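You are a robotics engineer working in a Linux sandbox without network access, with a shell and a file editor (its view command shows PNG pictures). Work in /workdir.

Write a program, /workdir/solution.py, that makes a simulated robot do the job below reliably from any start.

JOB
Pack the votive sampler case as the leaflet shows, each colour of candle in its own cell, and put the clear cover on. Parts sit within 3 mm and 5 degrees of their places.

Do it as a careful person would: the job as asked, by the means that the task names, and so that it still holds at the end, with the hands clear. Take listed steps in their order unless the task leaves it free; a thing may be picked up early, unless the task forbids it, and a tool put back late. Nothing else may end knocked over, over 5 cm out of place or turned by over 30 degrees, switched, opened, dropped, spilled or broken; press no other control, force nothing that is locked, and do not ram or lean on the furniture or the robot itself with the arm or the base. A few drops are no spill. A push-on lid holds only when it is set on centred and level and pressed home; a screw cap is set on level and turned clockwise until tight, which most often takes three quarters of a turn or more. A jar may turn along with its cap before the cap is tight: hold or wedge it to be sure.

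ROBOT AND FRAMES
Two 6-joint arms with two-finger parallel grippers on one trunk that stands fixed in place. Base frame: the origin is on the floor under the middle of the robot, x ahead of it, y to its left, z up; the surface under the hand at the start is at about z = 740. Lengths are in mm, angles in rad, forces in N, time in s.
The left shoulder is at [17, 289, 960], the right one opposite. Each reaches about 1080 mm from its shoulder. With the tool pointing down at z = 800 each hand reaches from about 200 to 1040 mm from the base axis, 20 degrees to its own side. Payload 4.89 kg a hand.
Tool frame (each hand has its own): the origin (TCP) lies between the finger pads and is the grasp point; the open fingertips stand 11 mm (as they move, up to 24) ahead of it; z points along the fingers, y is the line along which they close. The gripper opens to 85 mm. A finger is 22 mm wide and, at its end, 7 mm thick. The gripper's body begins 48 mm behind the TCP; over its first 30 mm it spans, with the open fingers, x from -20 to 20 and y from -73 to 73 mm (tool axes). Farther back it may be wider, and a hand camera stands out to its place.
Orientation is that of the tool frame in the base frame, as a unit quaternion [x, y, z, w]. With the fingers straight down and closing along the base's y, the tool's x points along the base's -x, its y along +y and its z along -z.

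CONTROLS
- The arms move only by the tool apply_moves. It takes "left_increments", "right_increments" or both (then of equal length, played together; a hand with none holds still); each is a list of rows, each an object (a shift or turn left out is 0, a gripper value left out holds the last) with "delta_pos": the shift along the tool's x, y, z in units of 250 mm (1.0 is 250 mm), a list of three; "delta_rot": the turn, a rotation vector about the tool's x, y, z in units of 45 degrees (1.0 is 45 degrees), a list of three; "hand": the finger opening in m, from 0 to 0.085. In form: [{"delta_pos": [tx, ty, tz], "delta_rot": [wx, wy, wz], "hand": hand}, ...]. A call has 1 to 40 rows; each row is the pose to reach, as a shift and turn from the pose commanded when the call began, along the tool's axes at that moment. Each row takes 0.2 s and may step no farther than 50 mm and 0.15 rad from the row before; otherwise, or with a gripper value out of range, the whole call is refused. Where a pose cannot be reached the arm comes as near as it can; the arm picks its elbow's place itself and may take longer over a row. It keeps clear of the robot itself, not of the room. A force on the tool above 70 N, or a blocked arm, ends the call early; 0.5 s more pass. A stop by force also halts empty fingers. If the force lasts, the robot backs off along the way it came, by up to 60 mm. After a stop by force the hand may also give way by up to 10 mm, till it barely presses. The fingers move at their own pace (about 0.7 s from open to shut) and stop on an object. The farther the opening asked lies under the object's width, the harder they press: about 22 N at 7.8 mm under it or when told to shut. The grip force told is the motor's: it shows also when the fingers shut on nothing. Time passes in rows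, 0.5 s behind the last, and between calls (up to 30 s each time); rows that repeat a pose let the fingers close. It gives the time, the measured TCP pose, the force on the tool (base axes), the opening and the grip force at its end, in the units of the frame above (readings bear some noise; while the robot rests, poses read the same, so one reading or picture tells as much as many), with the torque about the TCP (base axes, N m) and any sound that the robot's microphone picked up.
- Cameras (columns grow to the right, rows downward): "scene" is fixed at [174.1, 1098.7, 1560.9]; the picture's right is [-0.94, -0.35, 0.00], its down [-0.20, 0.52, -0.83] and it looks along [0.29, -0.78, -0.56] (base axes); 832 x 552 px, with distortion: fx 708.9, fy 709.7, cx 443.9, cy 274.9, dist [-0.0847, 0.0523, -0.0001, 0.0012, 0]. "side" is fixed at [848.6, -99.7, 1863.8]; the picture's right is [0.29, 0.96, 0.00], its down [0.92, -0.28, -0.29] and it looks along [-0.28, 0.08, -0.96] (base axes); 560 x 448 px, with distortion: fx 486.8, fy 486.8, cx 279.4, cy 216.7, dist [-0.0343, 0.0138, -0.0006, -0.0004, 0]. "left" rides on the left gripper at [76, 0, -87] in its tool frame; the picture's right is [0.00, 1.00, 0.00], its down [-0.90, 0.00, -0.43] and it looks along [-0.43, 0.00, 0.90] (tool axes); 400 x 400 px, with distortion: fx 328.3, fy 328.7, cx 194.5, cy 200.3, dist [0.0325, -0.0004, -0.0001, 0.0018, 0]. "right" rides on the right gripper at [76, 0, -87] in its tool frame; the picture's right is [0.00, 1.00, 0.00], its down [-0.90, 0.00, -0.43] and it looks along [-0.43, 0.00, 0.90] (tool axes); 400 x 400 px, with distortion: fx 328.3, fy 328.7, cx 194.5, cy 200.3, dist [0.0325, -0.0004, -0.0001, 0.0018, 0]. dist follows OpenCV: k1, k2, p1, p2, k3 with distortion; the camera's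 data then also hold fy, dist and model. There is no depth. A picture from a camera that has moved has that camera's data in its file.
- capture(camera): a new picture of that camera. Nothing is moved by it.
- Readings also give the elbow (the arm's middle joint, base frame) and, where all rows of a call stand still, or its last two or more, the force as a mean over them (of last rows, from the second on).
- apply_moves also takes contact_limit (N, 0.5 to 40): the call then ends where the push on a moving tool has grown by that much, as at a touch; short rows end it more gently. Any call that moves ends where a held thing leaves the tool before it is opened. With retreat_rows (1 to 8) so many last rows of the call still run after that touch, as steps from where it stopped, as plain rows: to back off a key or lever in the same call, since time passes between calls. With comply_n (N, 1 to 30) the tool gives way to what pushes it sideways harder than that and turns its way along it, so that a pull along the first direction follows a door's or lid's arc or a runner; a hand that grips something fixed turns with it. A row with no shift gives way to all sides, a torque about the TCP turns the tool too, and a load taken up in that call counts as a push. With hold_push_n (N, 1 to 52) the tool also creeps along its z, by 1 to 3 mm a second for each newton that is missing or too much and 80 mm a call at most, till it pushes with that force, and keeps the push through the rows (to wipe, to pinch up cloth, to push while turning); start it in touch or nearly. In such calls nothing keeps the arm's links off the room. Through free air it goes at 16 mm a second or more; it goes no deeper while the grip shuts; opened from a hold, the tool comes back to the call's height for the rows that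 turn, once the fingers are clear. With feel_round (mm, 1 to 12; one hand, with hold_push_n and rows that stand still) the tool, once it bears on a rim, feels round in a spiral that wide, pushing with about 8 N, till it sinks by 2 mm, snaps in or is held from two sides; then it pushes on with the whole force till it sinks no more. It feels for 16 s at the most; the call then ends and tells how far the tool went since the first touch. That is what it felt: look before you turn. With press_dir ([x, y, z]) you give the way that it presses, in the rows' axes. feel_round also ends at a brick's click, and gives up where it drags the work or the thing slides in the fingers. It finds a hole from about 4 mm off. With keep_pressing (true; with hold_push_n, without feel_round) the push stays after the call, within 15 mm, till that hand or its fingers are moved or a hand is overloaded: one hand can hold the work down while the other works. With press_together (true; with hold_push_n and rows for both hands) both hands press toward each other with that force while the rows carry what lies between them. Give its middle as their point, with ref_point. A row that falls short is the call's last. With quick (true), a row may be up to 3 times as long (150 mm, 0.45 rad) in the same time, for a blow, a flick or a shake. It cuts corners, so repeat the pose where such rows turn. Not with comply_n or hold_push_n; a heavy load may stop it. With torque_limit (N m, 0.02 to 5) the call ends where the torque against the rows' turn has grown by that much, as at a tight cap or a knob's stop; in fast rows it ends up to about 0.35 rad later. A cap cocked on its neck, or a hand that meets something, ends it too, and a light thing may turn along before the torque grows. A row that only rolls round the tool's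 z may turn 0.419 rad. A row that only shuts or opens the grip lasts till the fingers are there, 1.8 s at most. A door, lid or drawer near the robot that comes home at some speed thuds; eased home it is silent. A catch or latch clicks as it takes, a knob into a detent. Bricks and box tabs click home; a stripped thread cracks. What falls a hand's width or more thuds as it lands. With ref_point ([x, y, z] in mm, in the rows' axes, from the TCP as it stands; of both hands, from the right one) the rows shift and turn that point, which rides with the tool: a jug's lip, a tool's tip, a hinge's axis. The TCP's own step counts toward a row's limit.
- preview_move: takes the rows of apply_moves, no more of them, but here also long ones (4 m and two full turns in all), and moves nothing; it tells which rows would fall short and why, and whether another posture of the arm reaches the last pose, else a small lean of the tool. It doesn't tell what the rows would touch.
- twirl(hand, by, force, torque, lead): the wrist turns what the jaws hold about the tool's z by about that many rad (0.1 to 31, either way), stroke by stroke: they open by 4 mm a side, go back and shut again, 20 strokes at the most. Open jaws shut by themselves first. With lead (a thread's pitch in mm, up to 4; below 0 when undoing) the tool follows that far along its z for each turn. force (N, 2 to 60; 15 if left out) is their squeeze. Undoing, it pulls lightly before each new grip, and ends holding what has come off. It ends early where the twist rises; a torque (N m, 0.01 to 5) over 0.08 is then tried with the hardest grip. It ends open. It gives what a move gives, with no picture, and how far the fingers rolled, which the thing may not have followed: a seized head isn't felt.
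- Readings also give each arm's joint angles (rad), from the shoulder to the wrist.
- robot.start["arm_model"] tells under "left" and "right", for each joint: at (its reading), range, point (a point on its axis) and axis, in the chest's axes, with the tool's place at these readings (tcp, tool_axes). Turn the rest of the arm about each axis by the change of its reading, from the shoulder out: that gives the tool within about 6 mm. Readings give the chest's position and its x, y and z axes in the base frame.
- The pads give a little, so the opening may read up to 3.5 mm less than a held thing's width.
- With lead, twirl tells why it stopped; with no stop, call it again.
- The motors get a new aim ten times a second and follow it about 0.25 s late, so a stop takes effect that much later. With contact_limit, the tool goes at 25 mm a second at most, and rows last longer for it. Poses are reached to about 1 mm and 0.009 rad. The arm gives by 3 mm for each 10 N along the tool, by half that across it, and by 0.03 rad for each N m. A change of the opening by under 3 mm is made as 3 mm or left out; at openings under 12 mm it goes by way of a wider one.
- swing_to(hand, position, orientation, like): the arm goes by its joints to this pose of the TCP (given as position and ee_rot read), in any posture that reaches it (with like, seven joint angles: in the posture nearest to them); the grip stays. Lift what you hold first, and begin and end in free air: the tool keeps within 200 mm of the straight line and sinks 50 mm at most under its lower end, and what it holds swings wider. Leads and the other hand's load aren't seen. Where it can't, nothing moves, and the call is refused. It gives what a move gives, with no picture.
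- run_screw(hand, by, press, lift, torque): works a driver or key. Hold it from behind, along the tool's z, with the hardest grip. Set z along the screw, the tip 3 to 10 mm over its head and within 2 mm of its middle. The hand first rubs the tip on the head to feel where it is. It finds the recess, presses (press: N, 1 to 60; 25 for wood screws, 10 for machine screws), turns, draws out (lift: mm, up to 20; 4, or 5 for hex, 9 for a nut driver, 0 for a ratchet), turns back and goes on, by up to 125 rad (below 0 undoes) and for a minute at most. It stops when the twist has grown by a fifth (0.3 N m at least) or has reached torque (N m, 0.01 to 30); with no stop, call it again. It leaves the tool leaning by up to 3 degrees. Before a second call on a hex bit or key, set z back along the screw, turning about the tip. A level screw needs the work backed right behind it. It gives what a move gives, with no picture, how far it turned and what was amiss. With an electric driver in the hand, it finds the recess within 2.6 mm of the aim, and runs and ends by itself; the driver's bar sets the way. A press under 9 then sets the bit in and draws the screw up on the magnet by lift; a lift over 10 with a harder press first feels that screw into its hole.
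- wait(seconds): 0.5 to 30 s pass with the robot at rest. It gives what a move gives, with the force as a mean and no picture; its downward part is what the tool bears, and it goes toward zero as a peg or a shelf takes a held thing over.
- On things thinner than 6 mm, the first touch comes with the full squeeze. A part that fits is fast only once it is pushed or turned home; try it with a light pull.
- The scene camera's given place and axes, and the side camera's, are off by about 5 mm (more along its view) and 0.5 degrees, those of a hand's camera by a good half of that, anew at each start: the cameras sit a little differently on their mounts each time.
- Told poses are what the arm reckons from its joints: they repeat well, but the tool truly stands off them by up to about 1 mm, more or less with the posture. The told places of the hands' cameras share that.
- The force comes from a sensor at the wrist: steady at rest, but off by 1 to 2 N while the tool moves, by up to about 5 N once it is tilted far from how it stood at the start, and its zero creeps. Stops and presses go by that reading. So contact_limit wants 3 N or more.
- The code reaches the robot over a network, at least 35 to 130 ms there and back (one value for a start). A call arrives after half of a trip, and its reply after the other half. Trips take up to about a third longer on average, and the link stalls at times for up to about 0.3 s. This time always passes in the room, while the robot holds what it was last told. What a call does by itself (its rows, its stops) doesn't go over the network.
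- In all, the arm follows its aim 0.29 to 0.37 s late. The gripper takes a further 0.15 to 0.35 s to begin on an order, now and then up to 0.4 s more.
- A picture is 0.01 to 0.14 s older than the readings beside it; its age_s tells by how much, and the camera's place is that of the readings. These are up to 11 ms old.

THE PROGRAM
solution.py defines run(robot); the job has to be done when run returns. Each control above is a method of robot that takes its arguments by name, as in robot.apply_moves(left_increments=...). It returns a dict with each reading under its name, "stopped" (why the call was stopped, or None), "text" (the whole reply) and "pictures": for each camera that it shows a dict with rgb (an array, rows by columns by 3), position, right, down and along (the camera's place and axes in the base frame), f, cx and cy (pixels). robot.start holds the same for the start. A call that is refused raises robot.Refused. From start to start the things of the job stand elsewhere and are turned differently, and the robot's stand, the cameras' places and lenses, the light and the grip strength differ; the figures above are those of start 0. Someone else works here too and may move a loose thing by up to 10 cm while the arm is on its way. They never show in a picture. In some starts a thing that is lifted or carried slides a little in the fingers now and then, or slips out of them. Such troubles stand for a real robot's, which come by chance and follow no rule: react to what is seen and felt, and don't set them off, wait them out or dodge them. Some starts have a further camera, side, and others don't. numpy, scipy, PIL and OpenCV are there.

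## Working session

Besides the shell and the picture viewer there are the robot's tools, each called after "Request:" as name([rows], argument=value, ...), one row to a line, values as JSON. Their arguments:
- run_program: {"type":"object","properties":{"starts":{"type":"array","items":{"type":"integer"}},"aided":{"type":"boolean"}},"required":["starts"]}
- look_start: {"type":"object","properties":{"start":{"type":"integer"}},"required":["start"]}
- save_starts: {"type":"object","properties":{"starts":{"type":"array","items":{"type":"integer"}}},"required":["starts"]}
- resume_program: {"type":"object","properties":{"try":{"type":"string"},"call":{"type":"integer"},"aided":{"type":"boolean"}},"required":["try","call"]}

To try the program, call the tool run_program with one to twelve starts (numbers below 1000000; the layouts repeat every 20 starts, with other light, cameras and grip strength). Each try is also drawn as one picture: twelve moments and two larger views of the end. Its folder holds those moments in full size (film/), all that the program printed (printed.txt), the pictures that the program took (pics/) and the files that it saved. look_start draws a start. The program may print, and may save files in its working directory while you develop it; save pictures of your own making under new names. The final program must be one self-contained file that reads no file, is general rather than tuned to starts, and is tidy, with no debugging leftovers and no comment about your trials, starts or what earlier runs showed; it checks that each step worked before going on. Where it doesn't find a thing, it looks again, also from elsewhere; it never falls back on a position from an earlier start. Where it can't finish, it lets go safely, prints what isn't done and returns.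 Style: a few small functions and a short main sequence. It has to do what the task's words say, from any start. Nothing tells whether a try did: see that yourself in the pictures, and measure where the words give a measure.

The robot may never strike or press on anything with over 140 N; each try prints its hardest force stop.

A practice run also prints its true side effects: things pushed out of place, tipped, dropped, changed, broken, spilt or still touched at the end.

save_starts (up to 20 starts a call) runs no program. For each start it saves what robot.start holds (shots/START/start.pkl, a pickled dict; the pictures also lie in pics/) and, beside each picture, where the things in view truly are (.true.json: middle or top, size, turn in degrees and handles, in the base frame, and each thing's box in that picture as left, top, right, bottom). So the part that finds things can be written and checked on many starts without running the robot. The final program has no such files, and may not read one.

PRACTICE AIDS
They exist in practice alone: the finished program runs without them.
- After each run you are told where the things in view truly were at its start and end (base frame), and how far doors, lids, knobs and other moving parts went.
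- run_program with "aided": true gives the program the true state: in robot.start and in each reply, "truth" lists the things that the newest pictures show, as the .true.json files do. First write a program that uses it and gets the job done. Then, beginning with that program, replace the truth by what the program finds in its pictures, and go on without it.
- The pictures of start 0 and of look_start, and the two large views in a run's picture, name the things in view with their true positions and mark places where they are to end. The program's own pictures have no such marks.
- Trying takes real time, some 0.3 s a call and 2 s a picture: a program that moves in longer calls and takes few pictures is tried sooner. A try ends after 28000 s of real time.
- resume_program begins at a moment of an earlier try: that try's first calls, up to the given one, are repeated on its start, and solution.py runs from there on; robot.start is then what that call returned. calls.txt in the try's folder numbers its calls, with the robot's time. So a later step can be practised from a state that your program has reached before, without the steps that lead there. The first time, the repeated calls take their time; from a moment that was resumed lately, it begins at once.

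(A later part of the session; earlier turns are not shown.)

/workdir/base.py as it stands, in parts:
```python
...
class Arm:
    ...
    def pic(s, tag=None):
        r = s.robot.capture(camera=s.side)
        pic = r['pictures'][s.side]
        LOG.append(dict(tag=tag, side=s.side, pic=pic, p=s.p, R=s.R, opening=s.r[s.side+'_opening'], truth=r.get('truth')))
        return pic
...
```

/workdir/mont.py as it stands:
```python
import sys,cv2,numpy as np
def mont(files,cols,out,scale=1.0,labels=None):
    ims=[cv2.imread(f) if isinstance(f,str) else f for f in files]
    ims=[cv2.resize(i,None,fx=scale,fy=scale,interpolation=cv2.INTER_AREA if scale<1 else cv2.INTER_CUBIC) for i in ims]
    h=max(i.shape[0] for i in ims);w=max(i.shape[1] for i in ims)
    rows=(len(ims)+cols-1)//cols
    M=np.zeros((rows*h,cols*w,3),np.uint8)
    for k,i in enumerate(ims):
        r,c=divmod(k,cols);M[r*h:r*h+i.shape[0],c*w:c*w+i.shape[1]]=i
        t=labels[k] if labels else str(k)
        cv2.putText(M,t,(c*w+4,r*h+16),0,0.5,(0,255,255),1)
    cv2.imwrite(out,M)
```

Request:
run_program(starts=[0,1,2,7,12,17,19,10], aided=true)

```text
start 0: the program ran to its end; ended at 72 s after 48 calls; force stops 0; side effects: none; picture: runs/004_start0/film.png
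truly, at the start (base frame, mm): sampler case middle [609.0, -27.0, 757.0], turned -90.0 degrees; long divider middle [828.0, 263.0, 760.0], turned -89.0 degrees; short divider middle [787.0, 329.0, 760.0], turned -89.0 degrees; short divider middle [789.0, 197.0, 760.0], turned -89.0 degrees; short divider middle [748.0, 262.0, 760.0], turned -89.0 degrees; votive glass middle [400.0, -43.0, 760.0], turned 168.0 degrees; votive candle middle [617.0, -440.0, 767.0], turned 19.0 degrees; votive glass middle [592.0, 465.0, 760.0], turned 132.0 degrees; votive candle middle [562.0, -333.0, 767.0], turned 179.0 degrees; votive glass middle [481.0, 119.0, 760.0], turned 47.0 degrees; votive candle middle [503.0, -258.0, 767.0], turned -66.0 degrees; votive glass middle [645.0, 296.0, 760.0], turned -180.0 degrees; votive candle middle [465.0, 3.0, 767.0], turned 169.0 degrees; votive glass middle [492.0, 345.0, 760.0], turned 78.0 degrees; votive candle middle [790.0, -323.0, 767.0], turned -145.0 degrees; votive glass middle [967.0, 236.0, 760.0], turned 30.0 degrees
truly, at the end (base frame, mm): sampler case middle [609.0, -27.0, 757.0], turned -90.0 degrees; long divider middle [828.0, 263.0, 760.0], turned -89.0 degrees; short divider middle [787.0, 329.0, 760.0], turned -89.0 degrees; short divider middle [789.0, 197.0, 760.0], turned -89.0 degrees; short divider middle [748.0, 262.0, 760.0], turned -89.0 degrees; votive glass middle [400.0, -43.0, 760.0], turned 168.0 degrees; votive candle middle [617.0, -440.0, 767.0], turned 19.0 degrees; votive glass middle [592.0, 465.0, 760.0], turned 132.0 degrees; votive candle middle [562.0, -333.0, 767.0], turned 179.0 degrees; votive glass middle [481.0, 119.0, 760.0], turned 47.0 degrees; votive candle middle [503.0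, -258.0, 767.0], turned -66.0 degrees; votive glass middle [645.0, 296.0, 760.0], turned -180.0 degrees; votive candle middle [465.0, 3.0, 767.0], turned 169.0 degrees; votive glass middle [492.0, 345.0, 760.0], turned 78.0 degrees; votive candle middle [790.0, -323.0, 767.0], turned -145.0 degrees; votive glass middle [967.0, 236.0, 760.0], turned 30.0 degrees

start 1: the program ran to its end; ended at 76 s after 48 calls; force stops 0; side effects: none; picture: runs/004_start1/film.png
truly, at the start (base frame, mm): sampler case middle [468.0, 1.0, 757.0], turned -8.0 degrees; long divider middle [809.0, 320.0, 760.0], turned -90.0 degrees; short divider middle [769.0, 386.0, 760.0], turned -90.0 degrees; short divider middle [769.0, 254.0, 760.0], turned -90.0 degrees; short divider middle [729.0, 320.0, 760.0], turned -90.0 degrees; votive glass middle [639.0, 423.0, 760.0], turned -155.0 degrees; votive candle middle [643.0, -228.0, 767.0], turned -120.0 degrees; votive glass middle [655.0, 160.0, 760.0], turned 61.0 degrees; votive candle middle [509.0, -142.0, 767.0], turned -143.0 degrees; votive glass middle [628.0, 253.0, 760.0], turned 180.0 degrees; votive candle middle [572.0, -190.0, 767.0], turned 86.0 degrees; votive glass middle [395.0, 350.0, 760.0], turned 149.0 degrees; votive candle middle [692.0, -373.0, 767.0], turned 164.0 degrees; votive glass middle [881.0, 226.0, 760.0], turned 45.0 degrees; votive candle middle [355.0, -163.0, 767.0], turned 161.0 degrees; votive glass middle [550.0, 258.0, 760.0], turned 130.0 degrees
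truly, at the end (base frame, mm): sampler case middle [468.0, 1.0, 757.0], turned -8.0 degrees; long divider middle [809.0, 320.0, 760.0], turned -90.0 degrees; short divider middle [769.0, 386.0, 760.0], turned -90.0 degrees; short divider middle [769.0, 254.0, 760.0], turned -90.0 degrees; short divider middle [729.0, 320.0, 760.0], turned -90.0 degrees; votive glass middle [639.0, 423.0, 760.0], turned -155.0 degrees; votive candle middle [643.0, -228.0, 767.0], turned -120.0 degrees; votive glass middle [655.0, 160.0, 760.0], turned 61.0 degrees; votive candle middle [509.0, -142.0, 767.0], turned -143.0 degrees; votive glass middle [628.0, 253.0, 760.0], turned 180.0 degrees; votive candle middle [572.0, -190.0, 767.0], turned 86.0 degrees; votive glass middle [395.0, 350.0, 760.0], turned 149.0 degrees; votive candle middle [692.0, -373.0, 767.0], turned 164.0 degrees; votive glass middle [881.0, 226.0, 760.0], turned 45.0 degrees; votive candle middle [355.0, -163.0, 767.0], turned 161.0 degrees; votive glass middle [550.0, 258.0, 760.0], turned 130.0 degrees

start 2: the program ran to its end; ended at 72 s after 48 calls; force stops 0; side effects: none; picture: runs/004_start2/film.png
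truly, at the start (base frame, mm): sampler case middle [512.0, -113.0, 757.0], turned -8.0 degrees; long divider middle [860.0, 337.0, 760.0], turned -72.0 degrees; short divider middle [801.0, 388.0, 760.0], turned -72.0 degrees; short divider middle [842.0, 262.0, 760.0], turned -72.0 degrees; short divider middle [784.0, 313.0, 760.0], turned -72.0 degrees; votive glass middle [499.0, 48.0, 760.0], turned 21.0 degrees; votive candle middle [533.0, -314.0, 767.0], turned -28.0 degrees; votive glass middle [587.0, 288.0, 760.0], turned -169.0 degrees; votive candle middle [661.0, -313.0, 767.0], turned 36.0 degrees; votive glass middle [643.0, 93.0, 760.0], turned 69.0 degrees; votive candle middle [680.0, -450.0, 767.0], turned -132.0 degrees; votive glass middle [534.0, 194.0, 760.0], turned 43.0 degrees; votive candle middle [763.0, -224.0, 767.0], turned 174.0 degrees; votive glass middle [505.0, 363.0, 760.0], turned -169.0 degrees; votive candle middle [702.0, -235.0, 767.0], turned 98.0 degrees; votive glass middle [684.0, 343.0, 760.0], turned 159.0 degrees
truly, at the end (base frame, mm): sampler case middle [512.0, -113.0, 757.0], turned -8.0 degrees; long divider middle [860.0, 337.0, 760.0], turned -72.0 degrees; short divider middle [801.0, 388.0, 760.0], turned -72.0 degrees; short divider middle [842.0, 262.0, 760.0], turned -72.0 degrees; short divider middle [784.0, 313.0, 760.0], turned -72.0 degrees; votive glass middle [499.0, 48.0, 760.0], turned 21.0 degrees; votive candle middle [533.0, -314.0, 767.0], turned -28.0 degrees; votive glass middle [587.0, 288.0, 760.0], turned -169.0 degrees; votive candle middle [661.0, -313.0, 767.0], turned 36.0 degrees; votive glass middle [643.0, 93.0, 760.0], turned 69.0 degrees; votive candle middle [680.0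, -450.0, 767.0], turned -132.0 degrees; votive glass middle [534.0, 194.0, 760.0], turned 43.0 degrees; votive candle middle [763.0, -224.0, 767.0], turned 174.0 degrees; votive glass middle [505.0, 363.0, 760.0], turned -169.0 degrees; votive candle middle [702.0, -235.0, 767.0], turned 98.0 degrees; votive glass middle [684.0, 343.0, 760.0], turned 159.0 degrees

start 7: the program ran to its end; ended at 74 s after 48 calls; force stops 0; side effects: none; picture: runs/004_start7/film.png
truly, at the start (base frame, mm): sampler case middle [712.0, 33.0, 757.0], turned 88.0 degrees; long divider middle [979.0, 341.0, 760.0], turned -79.0 degrees; short divider middle [927.0, 398.0, 760.0], turned -79.0 degrees; short divider middle [953.0, 269.0, 760.0], turned -79.0 degrees; short divider middle [901.0, 325.0, 760.0], turned -79.0 degrees; votive glass middle [583.0, -33.0, 760.0], turned 85.0 degrees; votive candle middle [685.0, -354.0, 767.0], turned 81.0 degrees; votive glass middle [679.0, 262.0, 760.0], turned 125.0 degrees; votive candle middle [710.0, -189.0, 767.0], turned 151.0 degrees; votive glass middle [502.0, 484.0, 760.0], turned -99.0 degrees; votive candle middle [794.0, -156.0, 767.0], turned -76.0 degrees; votive glass middle [538.0, 390.0, 760.0], turned 9.0 degrees; votive candle middle [784.0, -281.0, 767.0], turned -142.0 degrees; votive glass middle [754.0, 412.0, 760.0], turned -148.0 degrees; votive candle middle [645.0, -167.0, 767.0], turned 85.0 degrees; votive glass middle [679.0, 532.0, 760.0], turned 158.0 degrees
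truly, at the end (base frame, mm): sampler case middle [712.0, 33.0, 757.0], turned 88.0 degrees; long divider middle [979.0, 341.0, 760.0], turned -79.0 degrees; short divider middle [927.0, 398.0, 760.0], turned -79.0 degrees; short divider middle [953.0, 269.0, 760.0], turned -79.0 degrees; short divider middle [901.0, 325.0, 760.0], turned -79.0 degrees; votive glass middle [583.0, -33.0, 760.0], turned 85.0 degrees; votive candle middle [685.0, -354.0, 767.0], turned 81.0 degrees; votive glass middle [679.0, 262.0, 760.0], turned 125.0 degrees; votive candle middle [710.0, -189.0, 767.0], turned 151.0 degrees; votive glass middle [502.0, 484.0, 760.0], turned -99.0 degrees; votive candle middle [794.0, -156.0, 767.0], turned -76.0 degrees; votive glass middle [538.0, 390.0, 760.0], turned 9.0 degrees; votive candle middle [784.0, -281.0, 767.0], turned -142.0 degrees; votive glass middle [754.0, 412.0, 760.0], turned -148.0 degrees; votive candle middle [645.0, -167.0, 767.0], turned 85.0 degrees; votive glass middle [679.0, 532.0, 760.0], turned 158.0 degrees

start 12: the program ran to its end; ended at 76 s after 48 calls; force stops 0; side effects: none; picture: runs/004_start12/film.png
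truly, at the start (base frame, mm): sampler case middle [428.0, -15.0, 757.0], turned 151.0 degrees; long divider middle [765.0, 288.0, 760.0], turned -90.0 degrees; short divider middle [726.0, 354.0, 760.0], turned -90.0 degrees; short divider middle [725.0, 222.0, 760.0], turned -90.0 degrees; short divider middle [685.0, 288.0, 760.0], turned -90.0 degrees; votive glass middle [399.0, 308.0, 760.0], turned 17.0 degrees; votive candle middle [539.0, -225.0, 767.0], turned -37.0 degrees; votive glass middle [593.0, 213.0, 760.0], turned 163.0 degrees; votive candle middle [576.0, -387.0, 767.0], turned -94.0 degrees; votive glass middle [577.0, 296.0, 760.0], turned -104.0 degrees; votive candle middle [622.0, -312.0, 767.0], turned 46.0 degrees; votive glass middle [506.0, 393.0, 760.0], turned 160.0 degrees; votive candle middle [462.0, -200.0, 767.0], turned 130.0 degrees; votive glass middle [437.0, 215.0, 760.0], turned 176.0 degrees; votive candle middle [659.0, -228.0, 767.0], turned 158.0 degrees; votive glass middle [877.0, 365.0, 760.0], turned -164.0 degrees
truly, at the end (base frame, mm): sampler case middle [428.0, -15.0, 757.0], turned 151.0 degrees; long divider middle [765.0, 288.0, 760.0], turned -90.0 degrees; short divider middle [726.0, 354.0, 760.0], turned -90.0 degrees; short divider middle [725.0, 222.0, 760.0], turned -90.0 degrees; short divider middle [685.0, 288.0, 760.0], turned -90.0 degrees; votive glass middle [399.0, 308.0, 760.0], turned 17.0 degrees; votive candle middle [539.0, -225.0, 767.0], turned -37.0 degrees; votive glass middle [593.0, 213.0, 760.0], turned 163.0 degrees; votive candle middle [576.0, -387.0, 767.0], turned -94.0 degrees; votive glass middle [577.0, 296.0, 760.0], turned -104.0 degrees; votive candle middle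 [622.0, -312.0, 767.0], turned 46.0 degrees; votive glass middle [506.0, 393.0, 760.0], turned 160.0 degrees; votive candle middle [462.0, -200.0, 767.0], turned 130.0 degrees; votive glass middle [437.0, 215.0, 760.0], turned 176.0 degrees; votive candle middle [659.0, -228.0, 767.0], turned 158.0 degrees; votive glass middle [877.0, 365.0, 760.0], turned -164.0 degrees

start 17: the program ran to its end; ended at 73 s after 48 calls; force stops 0; side effects: none; picture: runs/004_start17/film.png
truly, at the start (base frame, mm): sampler case middle [551.0, -1.0, 757.0], turned 1.0 degrees; long divider middle [847.0, 321.0, 760.0], turned -96.0 degrees; short divider middle [815.0, 391.0, 760.0], turned -96.0 degrees; short divider middle [801.0, 260.0, 760.0], turned -96.0 degrees; short divider middle [768.0, 329.0, 760.0], turned -96.0 degrees; votive glass middle [625.0, 330.0, 760.0], turned 146.0 degrees; votive candle middle [941.0, -326.0, 767.0], turned 117.0 degrees; votive glass middle [608.0, 203.0, 760.0], turned -39.0 degrees; votive candle middle [818.0, -355.0, 767.0], turned -28.0 degrees; votive glass middle [822.0, 532.0, 760.0], turned 32.0 degrees; votive candle middle [677.0, -281.0, 767.0], turned 71.0 degrees; votive glass middle [695.0, 409.0, 760.0], turned -80.0 degrees; votive candle middle [828.0, -214.0, 767.0], turned -75.0 degrees; votive glass middle [685.0, 256.0, 760.0], turned -93.0 degrees; votive candle middle [604.0, -380.0, 767.0], turned 39.0 degrees; votive glass middle [965.0, 251.0, 760.0], turned -169.0 degrees
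truly, at the end (base frame, mm): sampler case middle [551.0, -1.0, 757.0], turned 1.0 degrees; long divider middle [847.0, 321.0, 760.0], turned -96.0 degrees; short divider middle [815.0, 391.0, 760.0], turned -96.0 degrees; short divider middle [801.0, 260.0, 760.0], turned -96.0 degrees; short divider middle [768.0, 329.0, 760.0], turned -96.0 degrees; votive glass middle [625.0, 330.0, 760.0], turned 146.0 degrees; votive candle middle [941.0, -326.0, 767.0], turned 117.0 degrees; votive glass middle [608.0, 203.0, 760.0], turned -39.0 degrees; votive candle middle [818.0, -355.0, 767.0], turned -28.0 degrees; votive glass middle [822.0, 532.0, 760.0], turned 32.0 degrees; votive candle middle [677.0, -281.0, 767.0], turned 71.0 degrees; votive glass middle [695.0, 409.0, 760.0], turned -80.0 degrees; votive candle middle [828.0, -214.0, 767.0], turned -75.0 degrees; votive glass middle [685.0, 256.0, 760.0], turned -93.0 degrees; votive candle middle [604.0, -380.0, 767.0], turned 39.0 degrees; votive glass middle [965.0, 251.0, 760.0], turned -169.0 degrees

start 19: the program ran to its end; ended at 72 s after 48 calls; force stops 0; side effects: none; picture: runs/004_start19/film.png
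truly, at the start (base frame, mm): sampler case middle [556.0, 40.0, 757.0], turned -7.0 degrees; long divider middle [909.0, 320.0, 760.0], turned -90.0 degrees; short divider middle [869.0, 386.0, 760.0], turned -90.0 degrees; short divider middle [869.0, 254.0, 760.0], turned -90.0 degrees; short divider middle [829.0, 320.0, 760.0], turned -90.0 degrees; votive glass middle [550.0, 292.0, 760.0], turned 101.0 degrees; votive candle middle [955.0, -310.0, 767.0], turned -91.0 degrees; votive glass middle [1058.0, 232.0, 760.0], turned 144.0 degrees; votive candle middle [556.0, -279.0, 767.0], turned -124.0 degrees; votive glass middle [628.0, 414.0, 760.0], turned -174.0 degrees; votive candle middle [642.0, -362.0, 767.0], turned -18.0 degrees; votive glass middle [722.0, 400.0, 760.0], turned -28.0 degrees; votive candle middle [763.0, -215.0, 767.0], turned -53.0 degrees; votive glass middle [746.0, 215.0, 760.0], turned 126.0 degrees; votive candle middle [862.0, -195.0, 767.0], turned -117.0 degrees; votive glass middle [769.0, 480.0, 760.0], turned 70.0 degrees
truly, at the end (base frame, mm): sampler case middle [556.0, 40.0, 757.0], turned -7.0 degrees; long divider middle [909.0, 320.0, 760.0], turned -90.0 degrees; short divider middle [869.0, 386.0, 760.0], turned -90.0 degrees; short divider middle [869.0, 254.0, 760.0], turned -90.0 degrees; short divider middle [829.0, 320.0, 760.0], turned -90.0 degrees; votive glass middle [550.0, 292.0, 760.0], turned 101.0 degrees; votive candle middle [955.0, -310.0, 767.0], turned -91.0 degrees; votive glass middle [1058.0, 232.0, 760.0], turned 144.0 degrees; votive candle middle [556.0, -279.0, 767.0], turned -124.0 degrees; votive glass middle [628.0, 414.0, 760.0], turned -174.0 degrees; votive candle middle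 [642.0, -362.0, 767.0], turned -18.0 degrees; votive glass middle [722.0, 400.0, 760.0], turned -28.0 degrees; votive candle middle [763.0, -215.0, 767.0], turned -53.0 degrees; votive glass middle [746.0, 215.0, 760.0], turned 126.0 degrees; votive candle middle [862.0, -195.0, 767.0], turned -117.0 degrees; votive glass middle [769.0, 480.0, 760.0], turned 70.0 degrees

start 10: the program ran to its end; ended at 75 s after 48 calls; force stops 0; side effects: none; picture: runs/004_start10/film.png
truly, at the start (base frame, mm): sampler case middle [494.0, 2.0, 757.0], turned 152.0 degrees; long divider middle [859.0, 270.0, 760.0], turned -90.0 degrees; short divider middle [819.0, 336.0, 760.0], turned -90.0 degrees; short divider middle [819.0, 204.0, 760.0], turned -90.0 degrees; short divider middle [779.0, 270.0, 760.0], turned -90.0 degrees; votive glass middle [920.0, 280.0, 760.0], turned 173.0 degrees; votive candle middle [449.0, -431.0, 767.0], turned 4.0 degrees; votive glass middle [645.0, 254.0, 760.0], turned 11.0 degrees; votive candle middle [661.0, -368.0, 767.0], turned 44.0 degrees; votive glass middle [680.0, 426.0, 760.0], turned -48.0 degrees; votive candle middle [523.0, -422.0, 767.0], turned 128.0 degrees; votive glass middle [672.0, 178.0, 760.0], turned -163.0 degrees; votive candle middle [535.0, -577.0, 767.0], turned -60.0 degrees; votive glass middle [507.0, 395.0, 760.0], turned -109.0 degrees; votive candle middle [490.0, -159.0, 767.0], turned -174.0 degrees; votive glass middle [594.0, 347.0, 760.0], turned -104.0 degrees
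truly, at the end (base frame, mm): sampler case middle [494.0, 2.0, 757.0], turned 152.0 degrees; long divider middle [859.0, 270.0, 760.0], turned -90.0 degrees; short divider middle [819.0, 336.0, 760.0], turned -90.0 degrees; short divider middle [819.0, 204.0, 760.0], turned -90.0 degrees; short divider middle [779.0, 270.0, 760.0], turned -90.0 degrees; votive glass middle [920.0, 280.0, 760.0], turned 173.0 degrees; votive candle middle [449.0, -431.0, 767.0], turned 4.0 degrees; votive glass middle [645.0, 254.0, 760.0], turned 11.0 degrees; votive candle middle [661.0, -368.0, 767.0], turned 44.0 degrees; votive glass middle [680.0, 426.0, 760.0], turned -48.0 degrees; votive candle middle [523.0, -422.0, 767.0], turned 128.0 degrees; votive glass middle [672.0, 178.0, 760.0], turned -163.0 degrees; votive candle middle [535.0, -577.0, 767.0], turned -60.0 degrees; votive glass middle [507.0, 395.0, 760.0], turned -109.0 degrees; votive candle middle [490.0, -159.0, 767.0], turned -174.0 degrees; votive glass middle [594.0, 347.0, 760.0], turned -104.0 degrees
```

```bash
cd /workdir; ls runs runs/*4_start1
```

```text
runs:
002_start0
003_start0
003_start1
004_start0
004_start1
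004_start10
004_start12
004_start17
004_start19
004_start2
004_start7

runs/004_start1:
calls.txt
film
film.png
log.pkl
pics
printed.txt
solution.py
```

```bash
cd /workdir; cat > dev.py <<'E'
import pickle, glob, numpy as np, cv2, json
from mont import mont
from scipy.spatial.transform import Rotation as Rot
def log(run): return pickle.load(open(f'runs/{run}/log.pkl','rb'))
def bgr(rgb): return np.ascontiguousarray(rgb[...,::-1])
def truth(start): return json.load(open(f'shots/{start%20}/pics/000_scene.true.json'))['things']
S4=[0,1,2,7,12,17,19,10]
E
python3 -c "
from dev import *
ims=[]
for s in [1,7,19]:
    ims+=[bgr(e['pic']['rgb']) for e in log(f'004_start{s}') if e['tag']=='survey'][:6]
mont(ims,6,'v/a.png',0.8)
for s in S4:
    l=log(f'004_start{s}')
    for side in ['left','right']:
        p=[e for e in l if e['side']==side][0]['pic']; print(s,side,p['f'],p['fy'],p['cx'],p['cy'],p['dist'])
"
```

```text
0 left 328.3 328.7 194.5 200.3 [ 0.0325 -0.0004 -0.0001  0.0018  0.    ]
0 right 328.3 328.7 194.5 200.3 [ 0.0325 -0.0004 -0.0001  0.0018  0.    ]
1 left 328.3 328.7 194.5 200.3 [ 0.0325 -0.0004 -0.0001  0.0018  0.    ]
1 right 328.3 328.7 194.5 200.3 [ 0.0325 -0.0004 -0.0001  0.0018  0.    ]
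2 left 328.3 328.7 194.5 200.3 [ 0.0325 -0.0004 -0.0001  0.0018  0.    ]
2 right 328.3 328.7 194.5 200.3 [ 0.0325 -0.0004 -0.0001  0.0018  0.    ]
7 left 328.3 328.7 194.5 200.3 [ 0.0325 -0.0004 -0.0001  0.0018  0.    ]
7 right 328.3 328.7 194.5 200.3 [ 0.0325 -0.0004 -0.0001  0.0018  0.    ]
12 left 328.3 328.7 194.5 200.3 [ 0.0325 -0.0004 -0.0001  0.0018  0.    ]
12 right 328.3 328.7 194.5 200.3 [ 0.0325 -0.0004 -0.0001  0.0018  0.    ]
17 left 328.3 328.7 194.5 200.3 [ 0.0325 -0.0004 -0.0001  0.0018  0.    ]
17 right 328.3 328.7 194.5 200.3 [ 0.0325 -0.0004 -0.0001  0.0018  0.    ]
19 left 328.3 328.7 194.5 200.3 [ 0.0325 -0.0004 -0.0001  0.0018  0.    ]
19 right 328.3 328.7 194.5 200.3 [ 0.0325 -0.0004 -0.0001  0.0018  0.    ]
10 left 328.3 328.7 194.5 200.3 [ 0.0325 -0.0004 -0.0001  0.0018  0.    ]
10 right 328.3 328.7 194.5 200.3 [ 0.0325 -0.0004 -0.0001  0.0018  0.    ]
```

View /workdir/v/a.png

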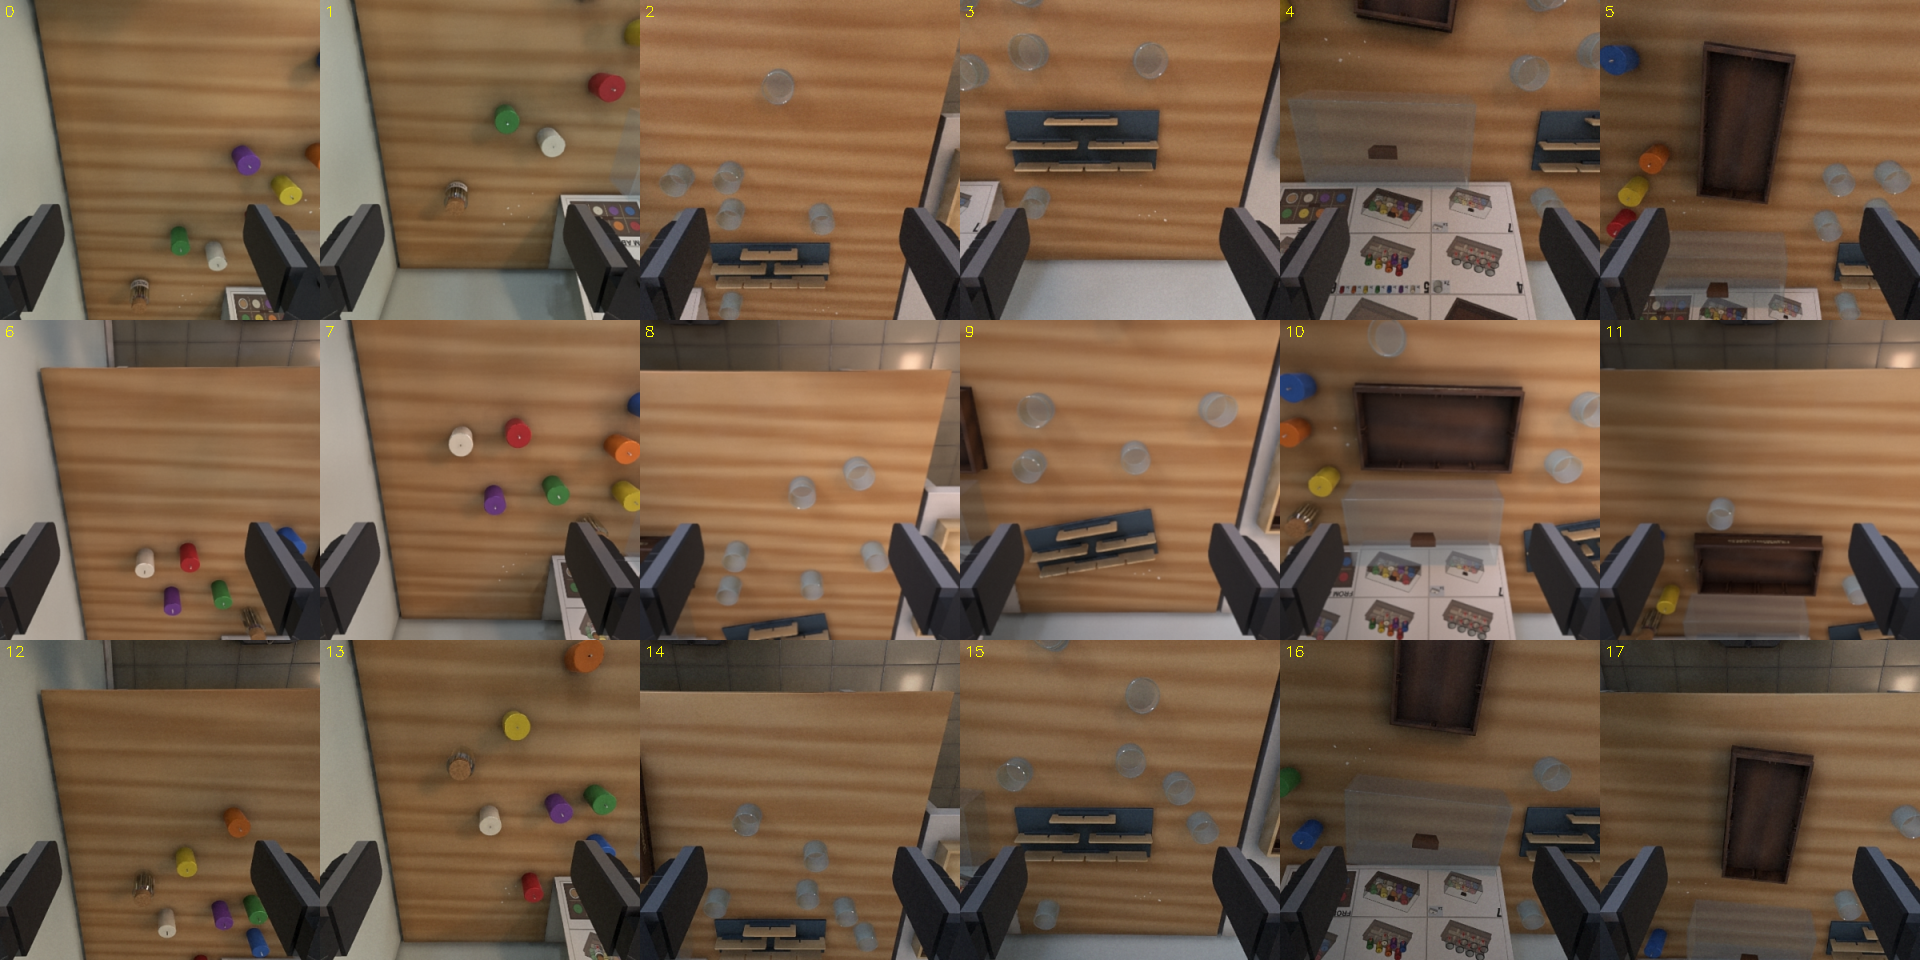

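```bash
cd /workdir; python3 -c "
from dev import *
ims=[bgr(e['pic']['rgb']) for e in log(f'004_start7') if e['tag']=='case' and e['side']=='left']
g=lambda i:(255*(i/255.)**0.6).astype(np.uint8)
mont([g(ims[k]) for k in [0,1,4,5]],2,'v/a.png',1.9)
"
```

```text
(no output)
```

View /workdir/v/a.png

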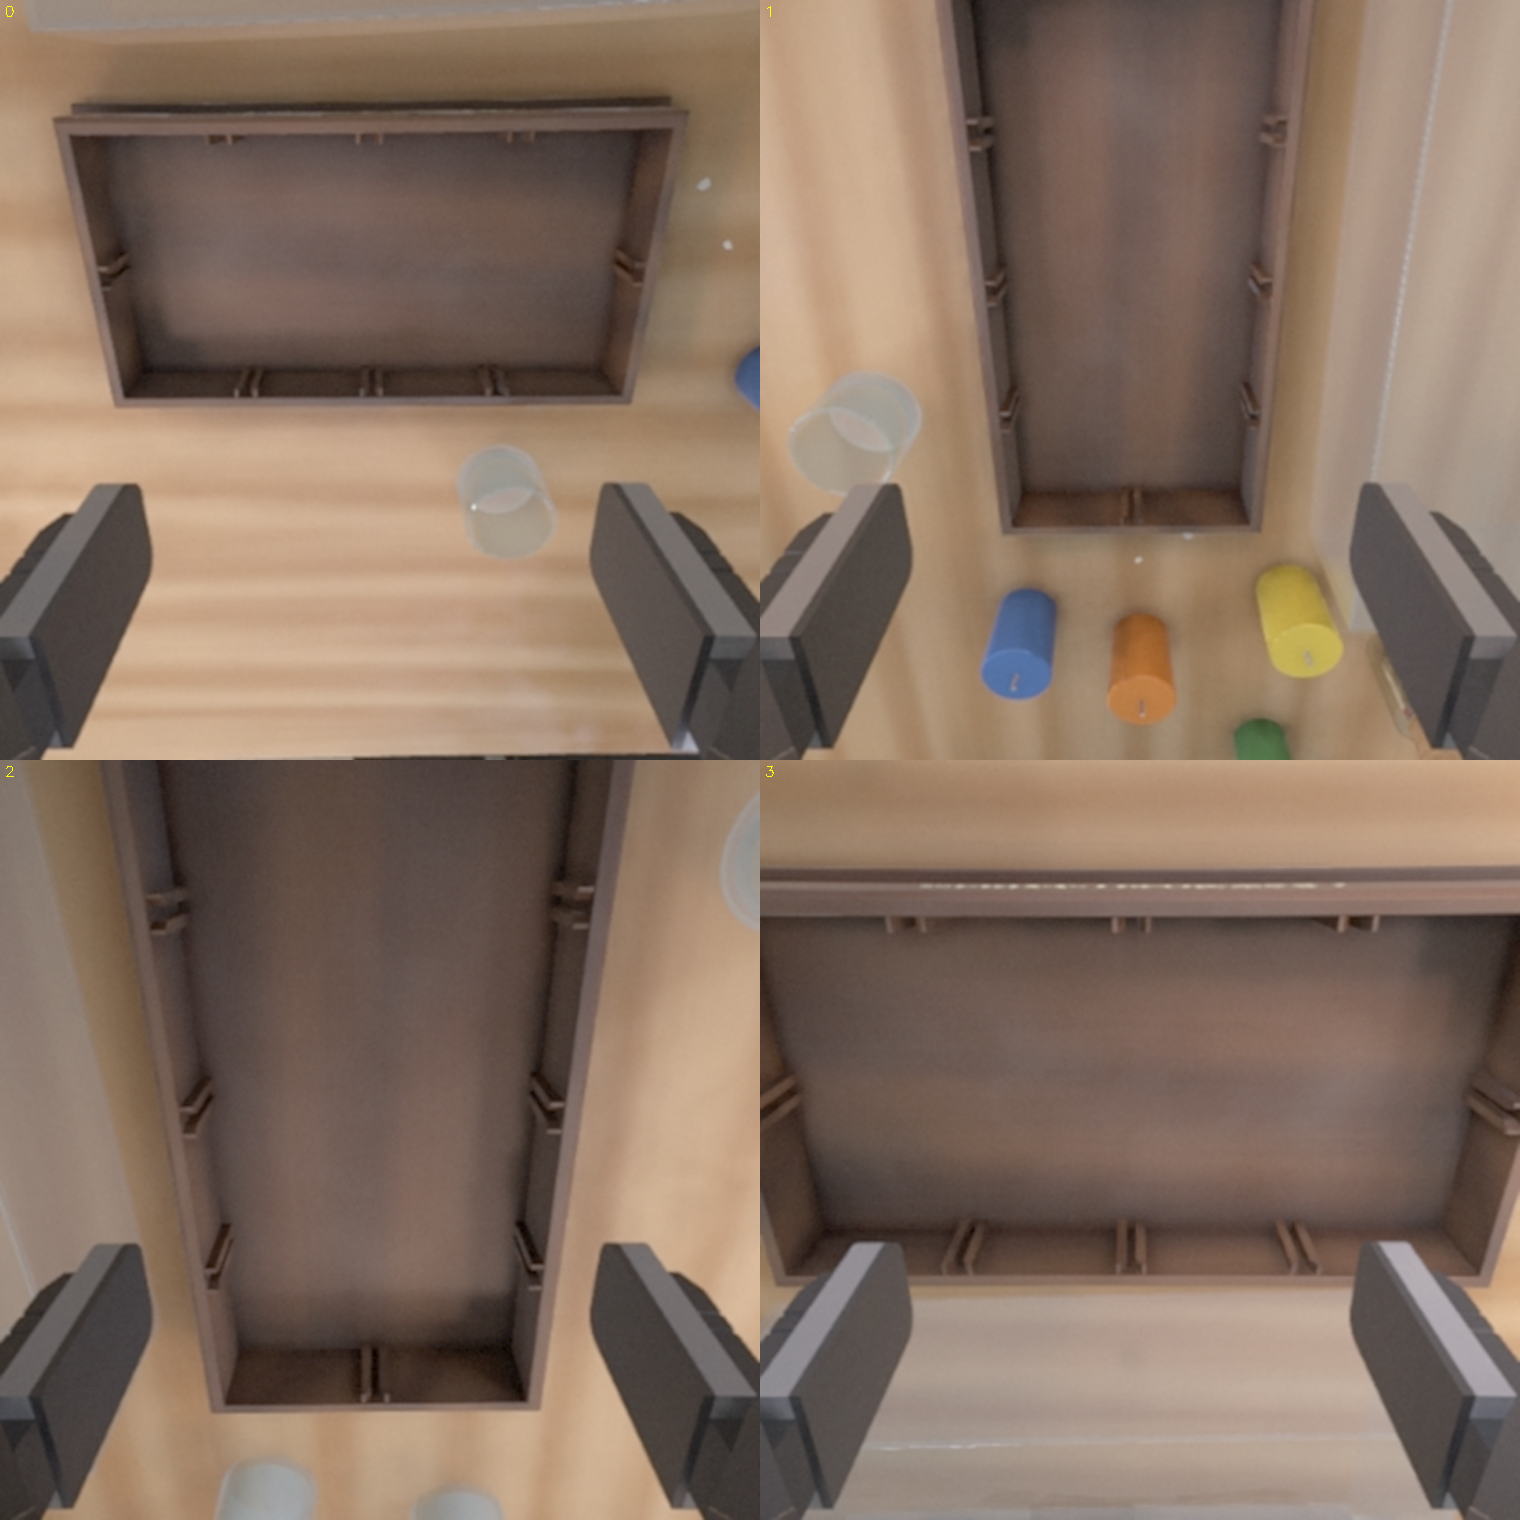

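```bash
cd /workdir; cat > vis.py <<'E'
import numpy as np, cv2
from scipy.spatial.transform import Rotation as Rot
from scipy.optimize import least_squares
from scipy import ndimage as ndi
TABLE=740.
class View:
    def __init__(s, pic, mount=np.zeros(6)):
        s.pic=pic; s.rgb=pic['rgb'].astype(np.float32); s.mount=mount
        s.grey=s.rgb.mean(2)
        s.A0=np.array([pic['right'],pic['down'],pic['along']]); s.C0=np.array(pic['position'])
    def frame(s, mount=None):
        m=s.mount if mount is None else mount
        return s.C0+s.A0.T@m[:3], cv2.Rodrigues(m[3:6]/200)[0]@s.A0
    def project(s,P,mount=None):
        C,A=s.frame(mount); q=(np.asarray(P)-C)@A.T
        x,y=q[...,0]/q[...,2],q[...,1]/q[...,2]
        k1,k2,p1,p2,_=s.pic['dist']; r=x*x+y*y; g=1+k1*r+k2*r*r
        return np.stack([s.pic['cx']+s.pic['f']*(x*g+2*p1*x*y+p2*(r+2*x*x)), s.pic['cy']+s.pic['fy']*(y*g+p1*(r+2*y*y)+2*p2*x*y)],-1)
    def lift(s,uv,z):
        K=np.array([[s.pic['f'],0,s.pic['cx']],[0,s.pic['fy'],s.pic['cy']],[0,0,1]])
        n=cv2.undistortPoints(np.array(uv,float).reshape(-1,1,2),K,np.array(s.pic['dist'])).reshape(-1,2)
        C,A=s.frame(); d=np.c_[n,np.ones(len(n))]@A
        return C+d*((z-C[2])/d[:,2])[:,None]
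    def ortho(s,c,size,res,z,yaw=0):
        gx=(np.arange(int(size[0]/res))+.5)*res-size[0]/2; gy=size[1]/2-(np.arange(int(size[1]/res))+.5)*res
        X,Y=np.meshgrid(gx,gy)
        P=place(np.stack([X,Y,X*0+z-TABLE],-1),[*c,yaw])
        uv=s.project(P).astype(np.float32)
        return cv2.remap(s.pic['rgb'],uv[...,0],uv[...,1],cv2.INTER_CUBIC)
def place(P,pose):
    c,s=np.cos(pose[2]),np.sin(pose[2])
    return np.asarray(P)@np.array([[c,s,0],[-s,c,0],[0,0,1]])+[pose[0],pose[1],TABLE]
def sample(img,uv):
    return cv2.remap(img,uv[...,0].astype(np.float32),uv[...,1].astype(np.float32),cv2.INTER_LINEAR,borderMode=cv2.BORDER_REPLICATE)
def edges(img,uv,n,reach):
    t=np.arange(-reach-2,reach+2.1,.5)
    tan=n[:,::-1]*[1,-1]
    prof=sum(sample(img,uv[:,None]+t[:,None]*n[:,None]+k*tan[:,None]) for k in(-1,0,1))/3
    g=ndi.gaussian_filter1d(prof,1.6,axis=1,order=1)*2
    i=g[:,4:-4].argmax(1)+4; r=np.arange(len(uv))
    a,b,c=g[r,i-1],g[r,i],g[r,i+1]
    off=t[i]+.25*np.clip((a-c)/np.minimum(a-2*b+c,-1e-6),-2,2)
    return uv+off[:,None]*n,b
def rect(hx,hy,z,step=5,inset=4):
    P,N=[],[]
    for sg in(-1,1):
        for x in np.arange(-hx+inset,hx-inset+.1,step): P.append((x,sg*hy,z));N.append((0,sg,0))
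        for y in np.arange(-hy+inset,hy-inset+.1,step): P.append((sg*hx,y,z));N.append((sg,0,0))
    return np.array(P,float),np.array(N,float)
E
cat > fit_case.py <<'E'
from dev import *
from vis import *
def fingers(uv):
    u,v=uv.T
    return (v>248)&((u<90)|(u>300))
G0=np.array([126.5,67.5,122.5,63.5,4.,0.])  # flange hx,hy, wall hx,hy, flange t, bias
def model(G):
    a=rect(126.5,67.5,0); b=rect(126.5,67.5,4); c=rect(122.5,63.5,34)
    P=np.vstack([a[0],b[0],c[0]]);N=np.vstack([a[1],b[1],c[1]]);kind=np.r_[[0]*len(a[0]),[1]*len(b[0]),[2]*len(c[0])]
    d=np.where(kind[:,None]<2,[G[0]-126.5,G[1]-67.5,0],[G[2]-122.5,G[3]-63.5,0])
    P=P+N*d; P[kind==1,2]=G[4]
    return P,N,kind
def measure(v,pose,mount,G,reach):
    P,N,kind=model(G)
    W=place(P,pose); uv=v.project(W,mount)
    T=np.c_[-N[:,1],N[:,0],N[:,2]]
    t=v.project(place(P+T,pose),mount)-uv; n=t[:,::-1]*[1,-1]; n/=np.linalg.norm(n,axis=1)[:,None]
    n*=np.sign(((v.project(place(P+N,pose),mount)-uv)*n).sum(1))[:,None]
    M=np.zeros((400,400),np.uint8)
    for k in (kind<2,kind==2):
        cv2.fillConvexPoly(M,(cv2.convexHull(uv[k].astype(np.float32))*16).astype(np.int32),1,shift=4)
    ok=(uv>5).all(1)&(uv<394).all(1)&~fingers(uv)&(sample(M.astype(np.float32),(uv+1.5*n)[None])[0]<.3)
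    # outermost
    for j in np.where(ok)[0]:
        same=(N==N[j]).all(1)&(kind!=kind[j]); d=uv[same]-uv[j]
        near=np.abs(d@(n[j][::-1]*[1,-1]))<6
        if near.any() and (d[near]@n[j]).max()>(-1.5 if kind[j]==2 else -0.2): ok[j]=False
    q,s=edges(v.grey,uv[ok],n[ok],reach)
    good=s>2
    return np.where(ok)[0][good],q[good],n[ok][good]
def solve(views,pose,G,free_geo,free_tab=False):
    x=np.r_[pose,np.zeros(6),G,0]
    sc=np.r_[1e3,1e3,1e3,[3]*3,[1.2]*3,([3,3,3,3,3,1] if free_geo else [1e-3]*5+[1]),1 if free_tab else 1e-3]
    x0=x.copy()
    for reach in(14,6,3,2):
        ms=[measure(v,x[:3],x[3:9],x[9:15],reach) for v in views]
        def res(x,split=False):
            P=place(model(x[9:15])[0],x[:3])+[0,0,x[15]]
            r=[((v.project(P[i],x[3:9])-q)*n).sum(1)+x[14] for v,(i,q,n) in zip(views,ms)]
            return r if split else np.r_[np.concatenate(r),(x-x0)/sc*.3]
        x=least_squares(res,x,loss='soft_l1',f_scale=.4,x_scale=np.r_[1,1,.01,np.ones(13)]).x
    return x,res(x,True),ms
if __name__=='__main__':
  np.set_printoptions(precision=2,suppress=True,linewidth=200)
  for s in S4:
    l=log(f'004_start{s}');t=truth(s)[0]
    for side in['left','right']:
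        views=[View(e['pic']) for e in l if e['tag']=='case' and e['side']==side]
        pose=np.r_[t['centre'][:2],np.radians(t['yaw'])]
        x,r,ms=solve(views,pose,G0,True)
        print(s,side[0],np.r_[x[:2]-pose[:2],np.degrees(x[2]-pose[2])],x[3:9],x[9:],np.array([np.median(np.abs(k))*1.48 for k in r]))
E
time python3 fit_case.py
```

```text
0 l [ 4.37  5.94 -0.38] [  4.73  23.49   2.39 -12.53   4.64  -2.71] [126.5   66.72 126.52  65.49   5.99   1.28  -0.  ] [0.56 0.34 0.42 3.16 2.15 0.68 0.78]
0 r [1.1  0.26 0.08] [ 0.46  8.42 -7.87 -5.95 -0.7   0.06] [154.01  76.45 129.71  67.86  -2.4   -3.83  -0.  ] [3.57 2.75 0.38 1.3  0.95 0.33 0.82]
1 l [-6.92  3.48 -0.33] [-2.91  1.42  5.31  2.67  0.87  0.18] [126.5   58.86 122.26  59.8   38.26   1.71   0.  ] [0.14 0.23 0.14 0.25 0.14 5.62 0.21]Traceback (most recent call last):
  File "/workdir/fit_case.py", line 50, in <module>
    x,r,ms=solve(views,pose,G0,True)
           ~~~~~^^^^^^^^^^^^^^^^^^^^
  File "/workdir/fit_case.py", line 36, in solve
    ms=[measure(v,x[:3],x[3:9],x[9:15],reach) for v in views]
        ~~~~~~~^^^^^^^^^^^^^^^^^^^^^^^^^^^^^^
  File "/workdir/fit_case.py", line 28, in measure
    q,s=edges(v.grey,uv[ok],n[ok],reach)
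        ~~~~~^^^^^^^^^^^^^^^^^^^^^^^^^^^
  File "/workdir/vis.py", line 38, in edges
    prof=sum(sample(img,uv[:,None]+t[:,None]*n[:,None]+k*tan[:,None]) for k in(-1,0,1))/3
         ~~~^^^^^^^^^^^^^^^^^^^^^^^^^^^^^^^^^^^^^^^^^^^^^^^^^^^^^^^^^^^^^^^^^^^^^^^^^^^
  File "/workdir/vis.py", line 38, in <genexpr>
    prof=sum(sample(img,uv[:,None]+t[:,None]*n[:,None]+k*tan[:,None]) for k in(-1,0,1))/3
             ~~~~~~^^^^^^^^^^^^^^^^^^^^^^^^^^^^^^^^^^^^^^^^^^^^^^^^^^
  File "/workdir/vis.py", line 34, in sample
    return cv2.remap(img,uv[...,0].astype(np.float32),uv[...,1].astype(np.float32),cv2.INTER_LINEAR,borderMode=cv2.BORDER_REPLICATE)
           ~~~~~~~~~^^^^^^^^^^^^^^^^^^^^^^^^^^^^^^^^^^^^^^^^^^^^^^^^^^^^^^^^^^^^^^^^^^^^^^^^^^^^^^^^^^^^^^^^^^^^^^^^^^^^^^^^^^^^^^^^
cv2.error: OpenCV(4.12.0) /io/opencv/modules/imgproc/src/imgwarp.cpp:1703: error: (-215:Assertion failed) !_map1.empty() in function 'remap'


real	0m4.253s
user	0m4.422s
sys	0m0.210s
```

```bash
cd /workdir; python3 -c "
from fit_case import *
s=0;side='left'
l=log(f'004_start{s}');t=truth(s)[0]
views=[View(e['pic']) for e in l if e['tag']=='case' and e['side']==side]
pose=np.r_[t['centre'][:2],np.radians(t['yaw'])]
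ims=[]
for v in views[:6]:
    im=bgr(v.pic['rgb']).copy()
    for p in v.project(place(model(G0)[0],pose)): cv2.circle(im,tuple(np.round(p).astype(int)),0,(0,255,0))
    i,q,n=measure(v,pose,np.zeros(6),G0,14)
    for p in q: cv2.circle(im,tuple(np.round(p).astype(int)),1,(0,0,255))
    ims.append(im)
mont(ims,3,'v/a.png',1.0)
"
```

```text
(no output)
```

View /workdir/v/a.png

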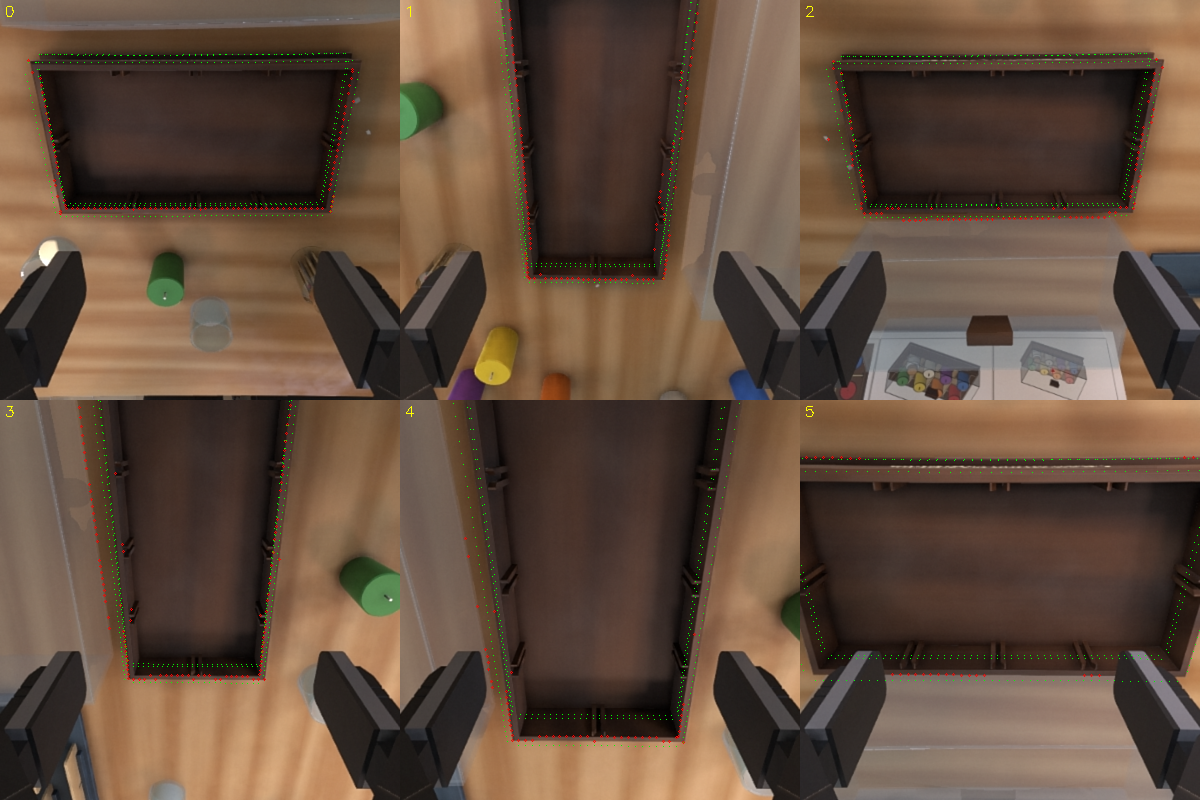

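```bash
cd /workdir; python3 - <<'E'
import re
s=open('fit_case.py').read()
a=s.index("    M=np.zeros((400,400)"); b=s.index("def solve")
s=s[:a]+'''    C=v.frame(mount)[0]; Nw=place(P+N,pose)-W
    ang=((W-C)*Nw).sum(1)/(C[2]-W[:,2])
    ok=np.array([ang[j]>=ang[(N==N[j]).all(1)].max()-1e-6 for j in range(len(P))])
    ok&=(uv>5).all(1)&(uv<394).all(1)&~fingers(uv)
    q,s=edges(np.log(v.rgb[...,0]+v.rgb[...,1]+20),uv[ok],n[ok],reach)
    good=s>.04
    return np.where(ok)[0][good],q[good],n[ok][good]
'''+s[b:]
s=s.replace("loss='soft_l1',f_scale=.4","loss='soft_l1' if reach>4 else 'cauchy',f_scale=.4")
open('fit_case.py','w').write(s)
E
time python3 fit_case.py
```

```text
0 l [ 2.23 -2.18 -0.05] [-2.76  2.55 -1.63 -0.37 -0.14  0.23] [126.5   67.62 118.64  59.94 -24.86   0.51   0.  ] [0.65 0.11 0.39 0.59 0.22 0.52 0.23]
0 r [-0.19  0.1  -0.03] [ 0.85 -1.13  1.26  0.37 -1.03  0.71] [ 126.5    61.97  115.67   56.86 -102.13    0.51   -0.  ] [0.36 0.37 0.29 0.31 0.65 0.35 0.22]
1 l [-0.48  0.74 -0.29] [-4.1  -2.14  3.55  1.69  0.06 -0.2 ] [126.5   63.64 116.2   57.13 -73.34   0.63   0.  ] [0.24 0.49 0.27 0.28 0.56 0.29 0.69]
1 r [-1.24  0.2  -0.44] [ 1.81 -0.79 -2.51 -0.01  0.35  0.08] [126.5   67.27 116.4   57.55   4.85  -0.18  -0.  ] [0.22 0.21 0.22 0.26 0.16 0.3  0.19]Traceback (most recent call last):
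  File "/workdir/fit_case.py", line 45, in <module>
    x,r,ms=solve(views,pose,G0,True)
           ~~~~~^^^^^^^^^^^^^^^^^^^^
  File "/workdir/fit_case.py", line 31, in solve
    ms=[measure(v,x[:3],x[3:9],x[9:15],reach) for v in views]
        ~~~~~~~^^^^^^^^^^^^^^^^^^^^^^^^^^^^^^
  File "/workdir/fit_case.py", line 23, in measure
    q,s=edges(np.log(v.rgb[...,0]+v.rgb[...,1]+20),uv[ok],n[ok],reach)
        ~~~~~^^^^^^^^^^^^^^^^^^^^^^^^^^^^^^^^^^^^^^^^^^^^^^^^^^^^^^^^^
  File "/workdir/vis.py", line 38, in edges
    prof=sum(sample(img,uv[:,None]+t[:,None]*n[:,None]+k*tan[:,None]) for k in(-1,0,1))/3
         ~~~^^^^^^^^^^^^^^^^^^^^^^^^^^^^^^^^^^^^^^^^^^^^^^^^^^^^^^^^^^^^^^^^^^^^^^^^^^^
  File "/workdir/vis.py", line 38, in <genexpr>
    prof=sum(sample(img,uv[:,None]+t[:,None]*n[:,None]+k*tan[:,None]) for k in(-1,0,1))/3
             ~~~~~~^^^^^^^^^^^^^^^^^^^^^^^^^^^^^^^^^^^^^^^^^^^^^^^^^^
  File "/workdir/vis.py", line 34, in sample
    return cv2.remap(img,uv[...,0].astype(np.float32),uv[...,1].astype(np.float32),cv2.INTER_LINEAR,borderMode=cv2.BORDER_REPLICATE)
           ~~~~~~~~~^^^^^^^^^^^^^^^^^^^^^^^^^^^^^^^^^^^^^^^^^^^^^^^^^^^^^^^^^^^^^^^^^^^^^^^^^^^^^^^^^^^^^^^^^^^^^^^^^^^^^^^^^^^^^^^^
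cv2.error: OpenCV(4.12.0) /io/opencv/modules/imgproc/src/imgwarp.cpp:1703: error: (-215:Assertion failed) !_map1.empty() in function 'remap'


real	0m5.147s
user	0m9.676s
sys	0m0.075s
```

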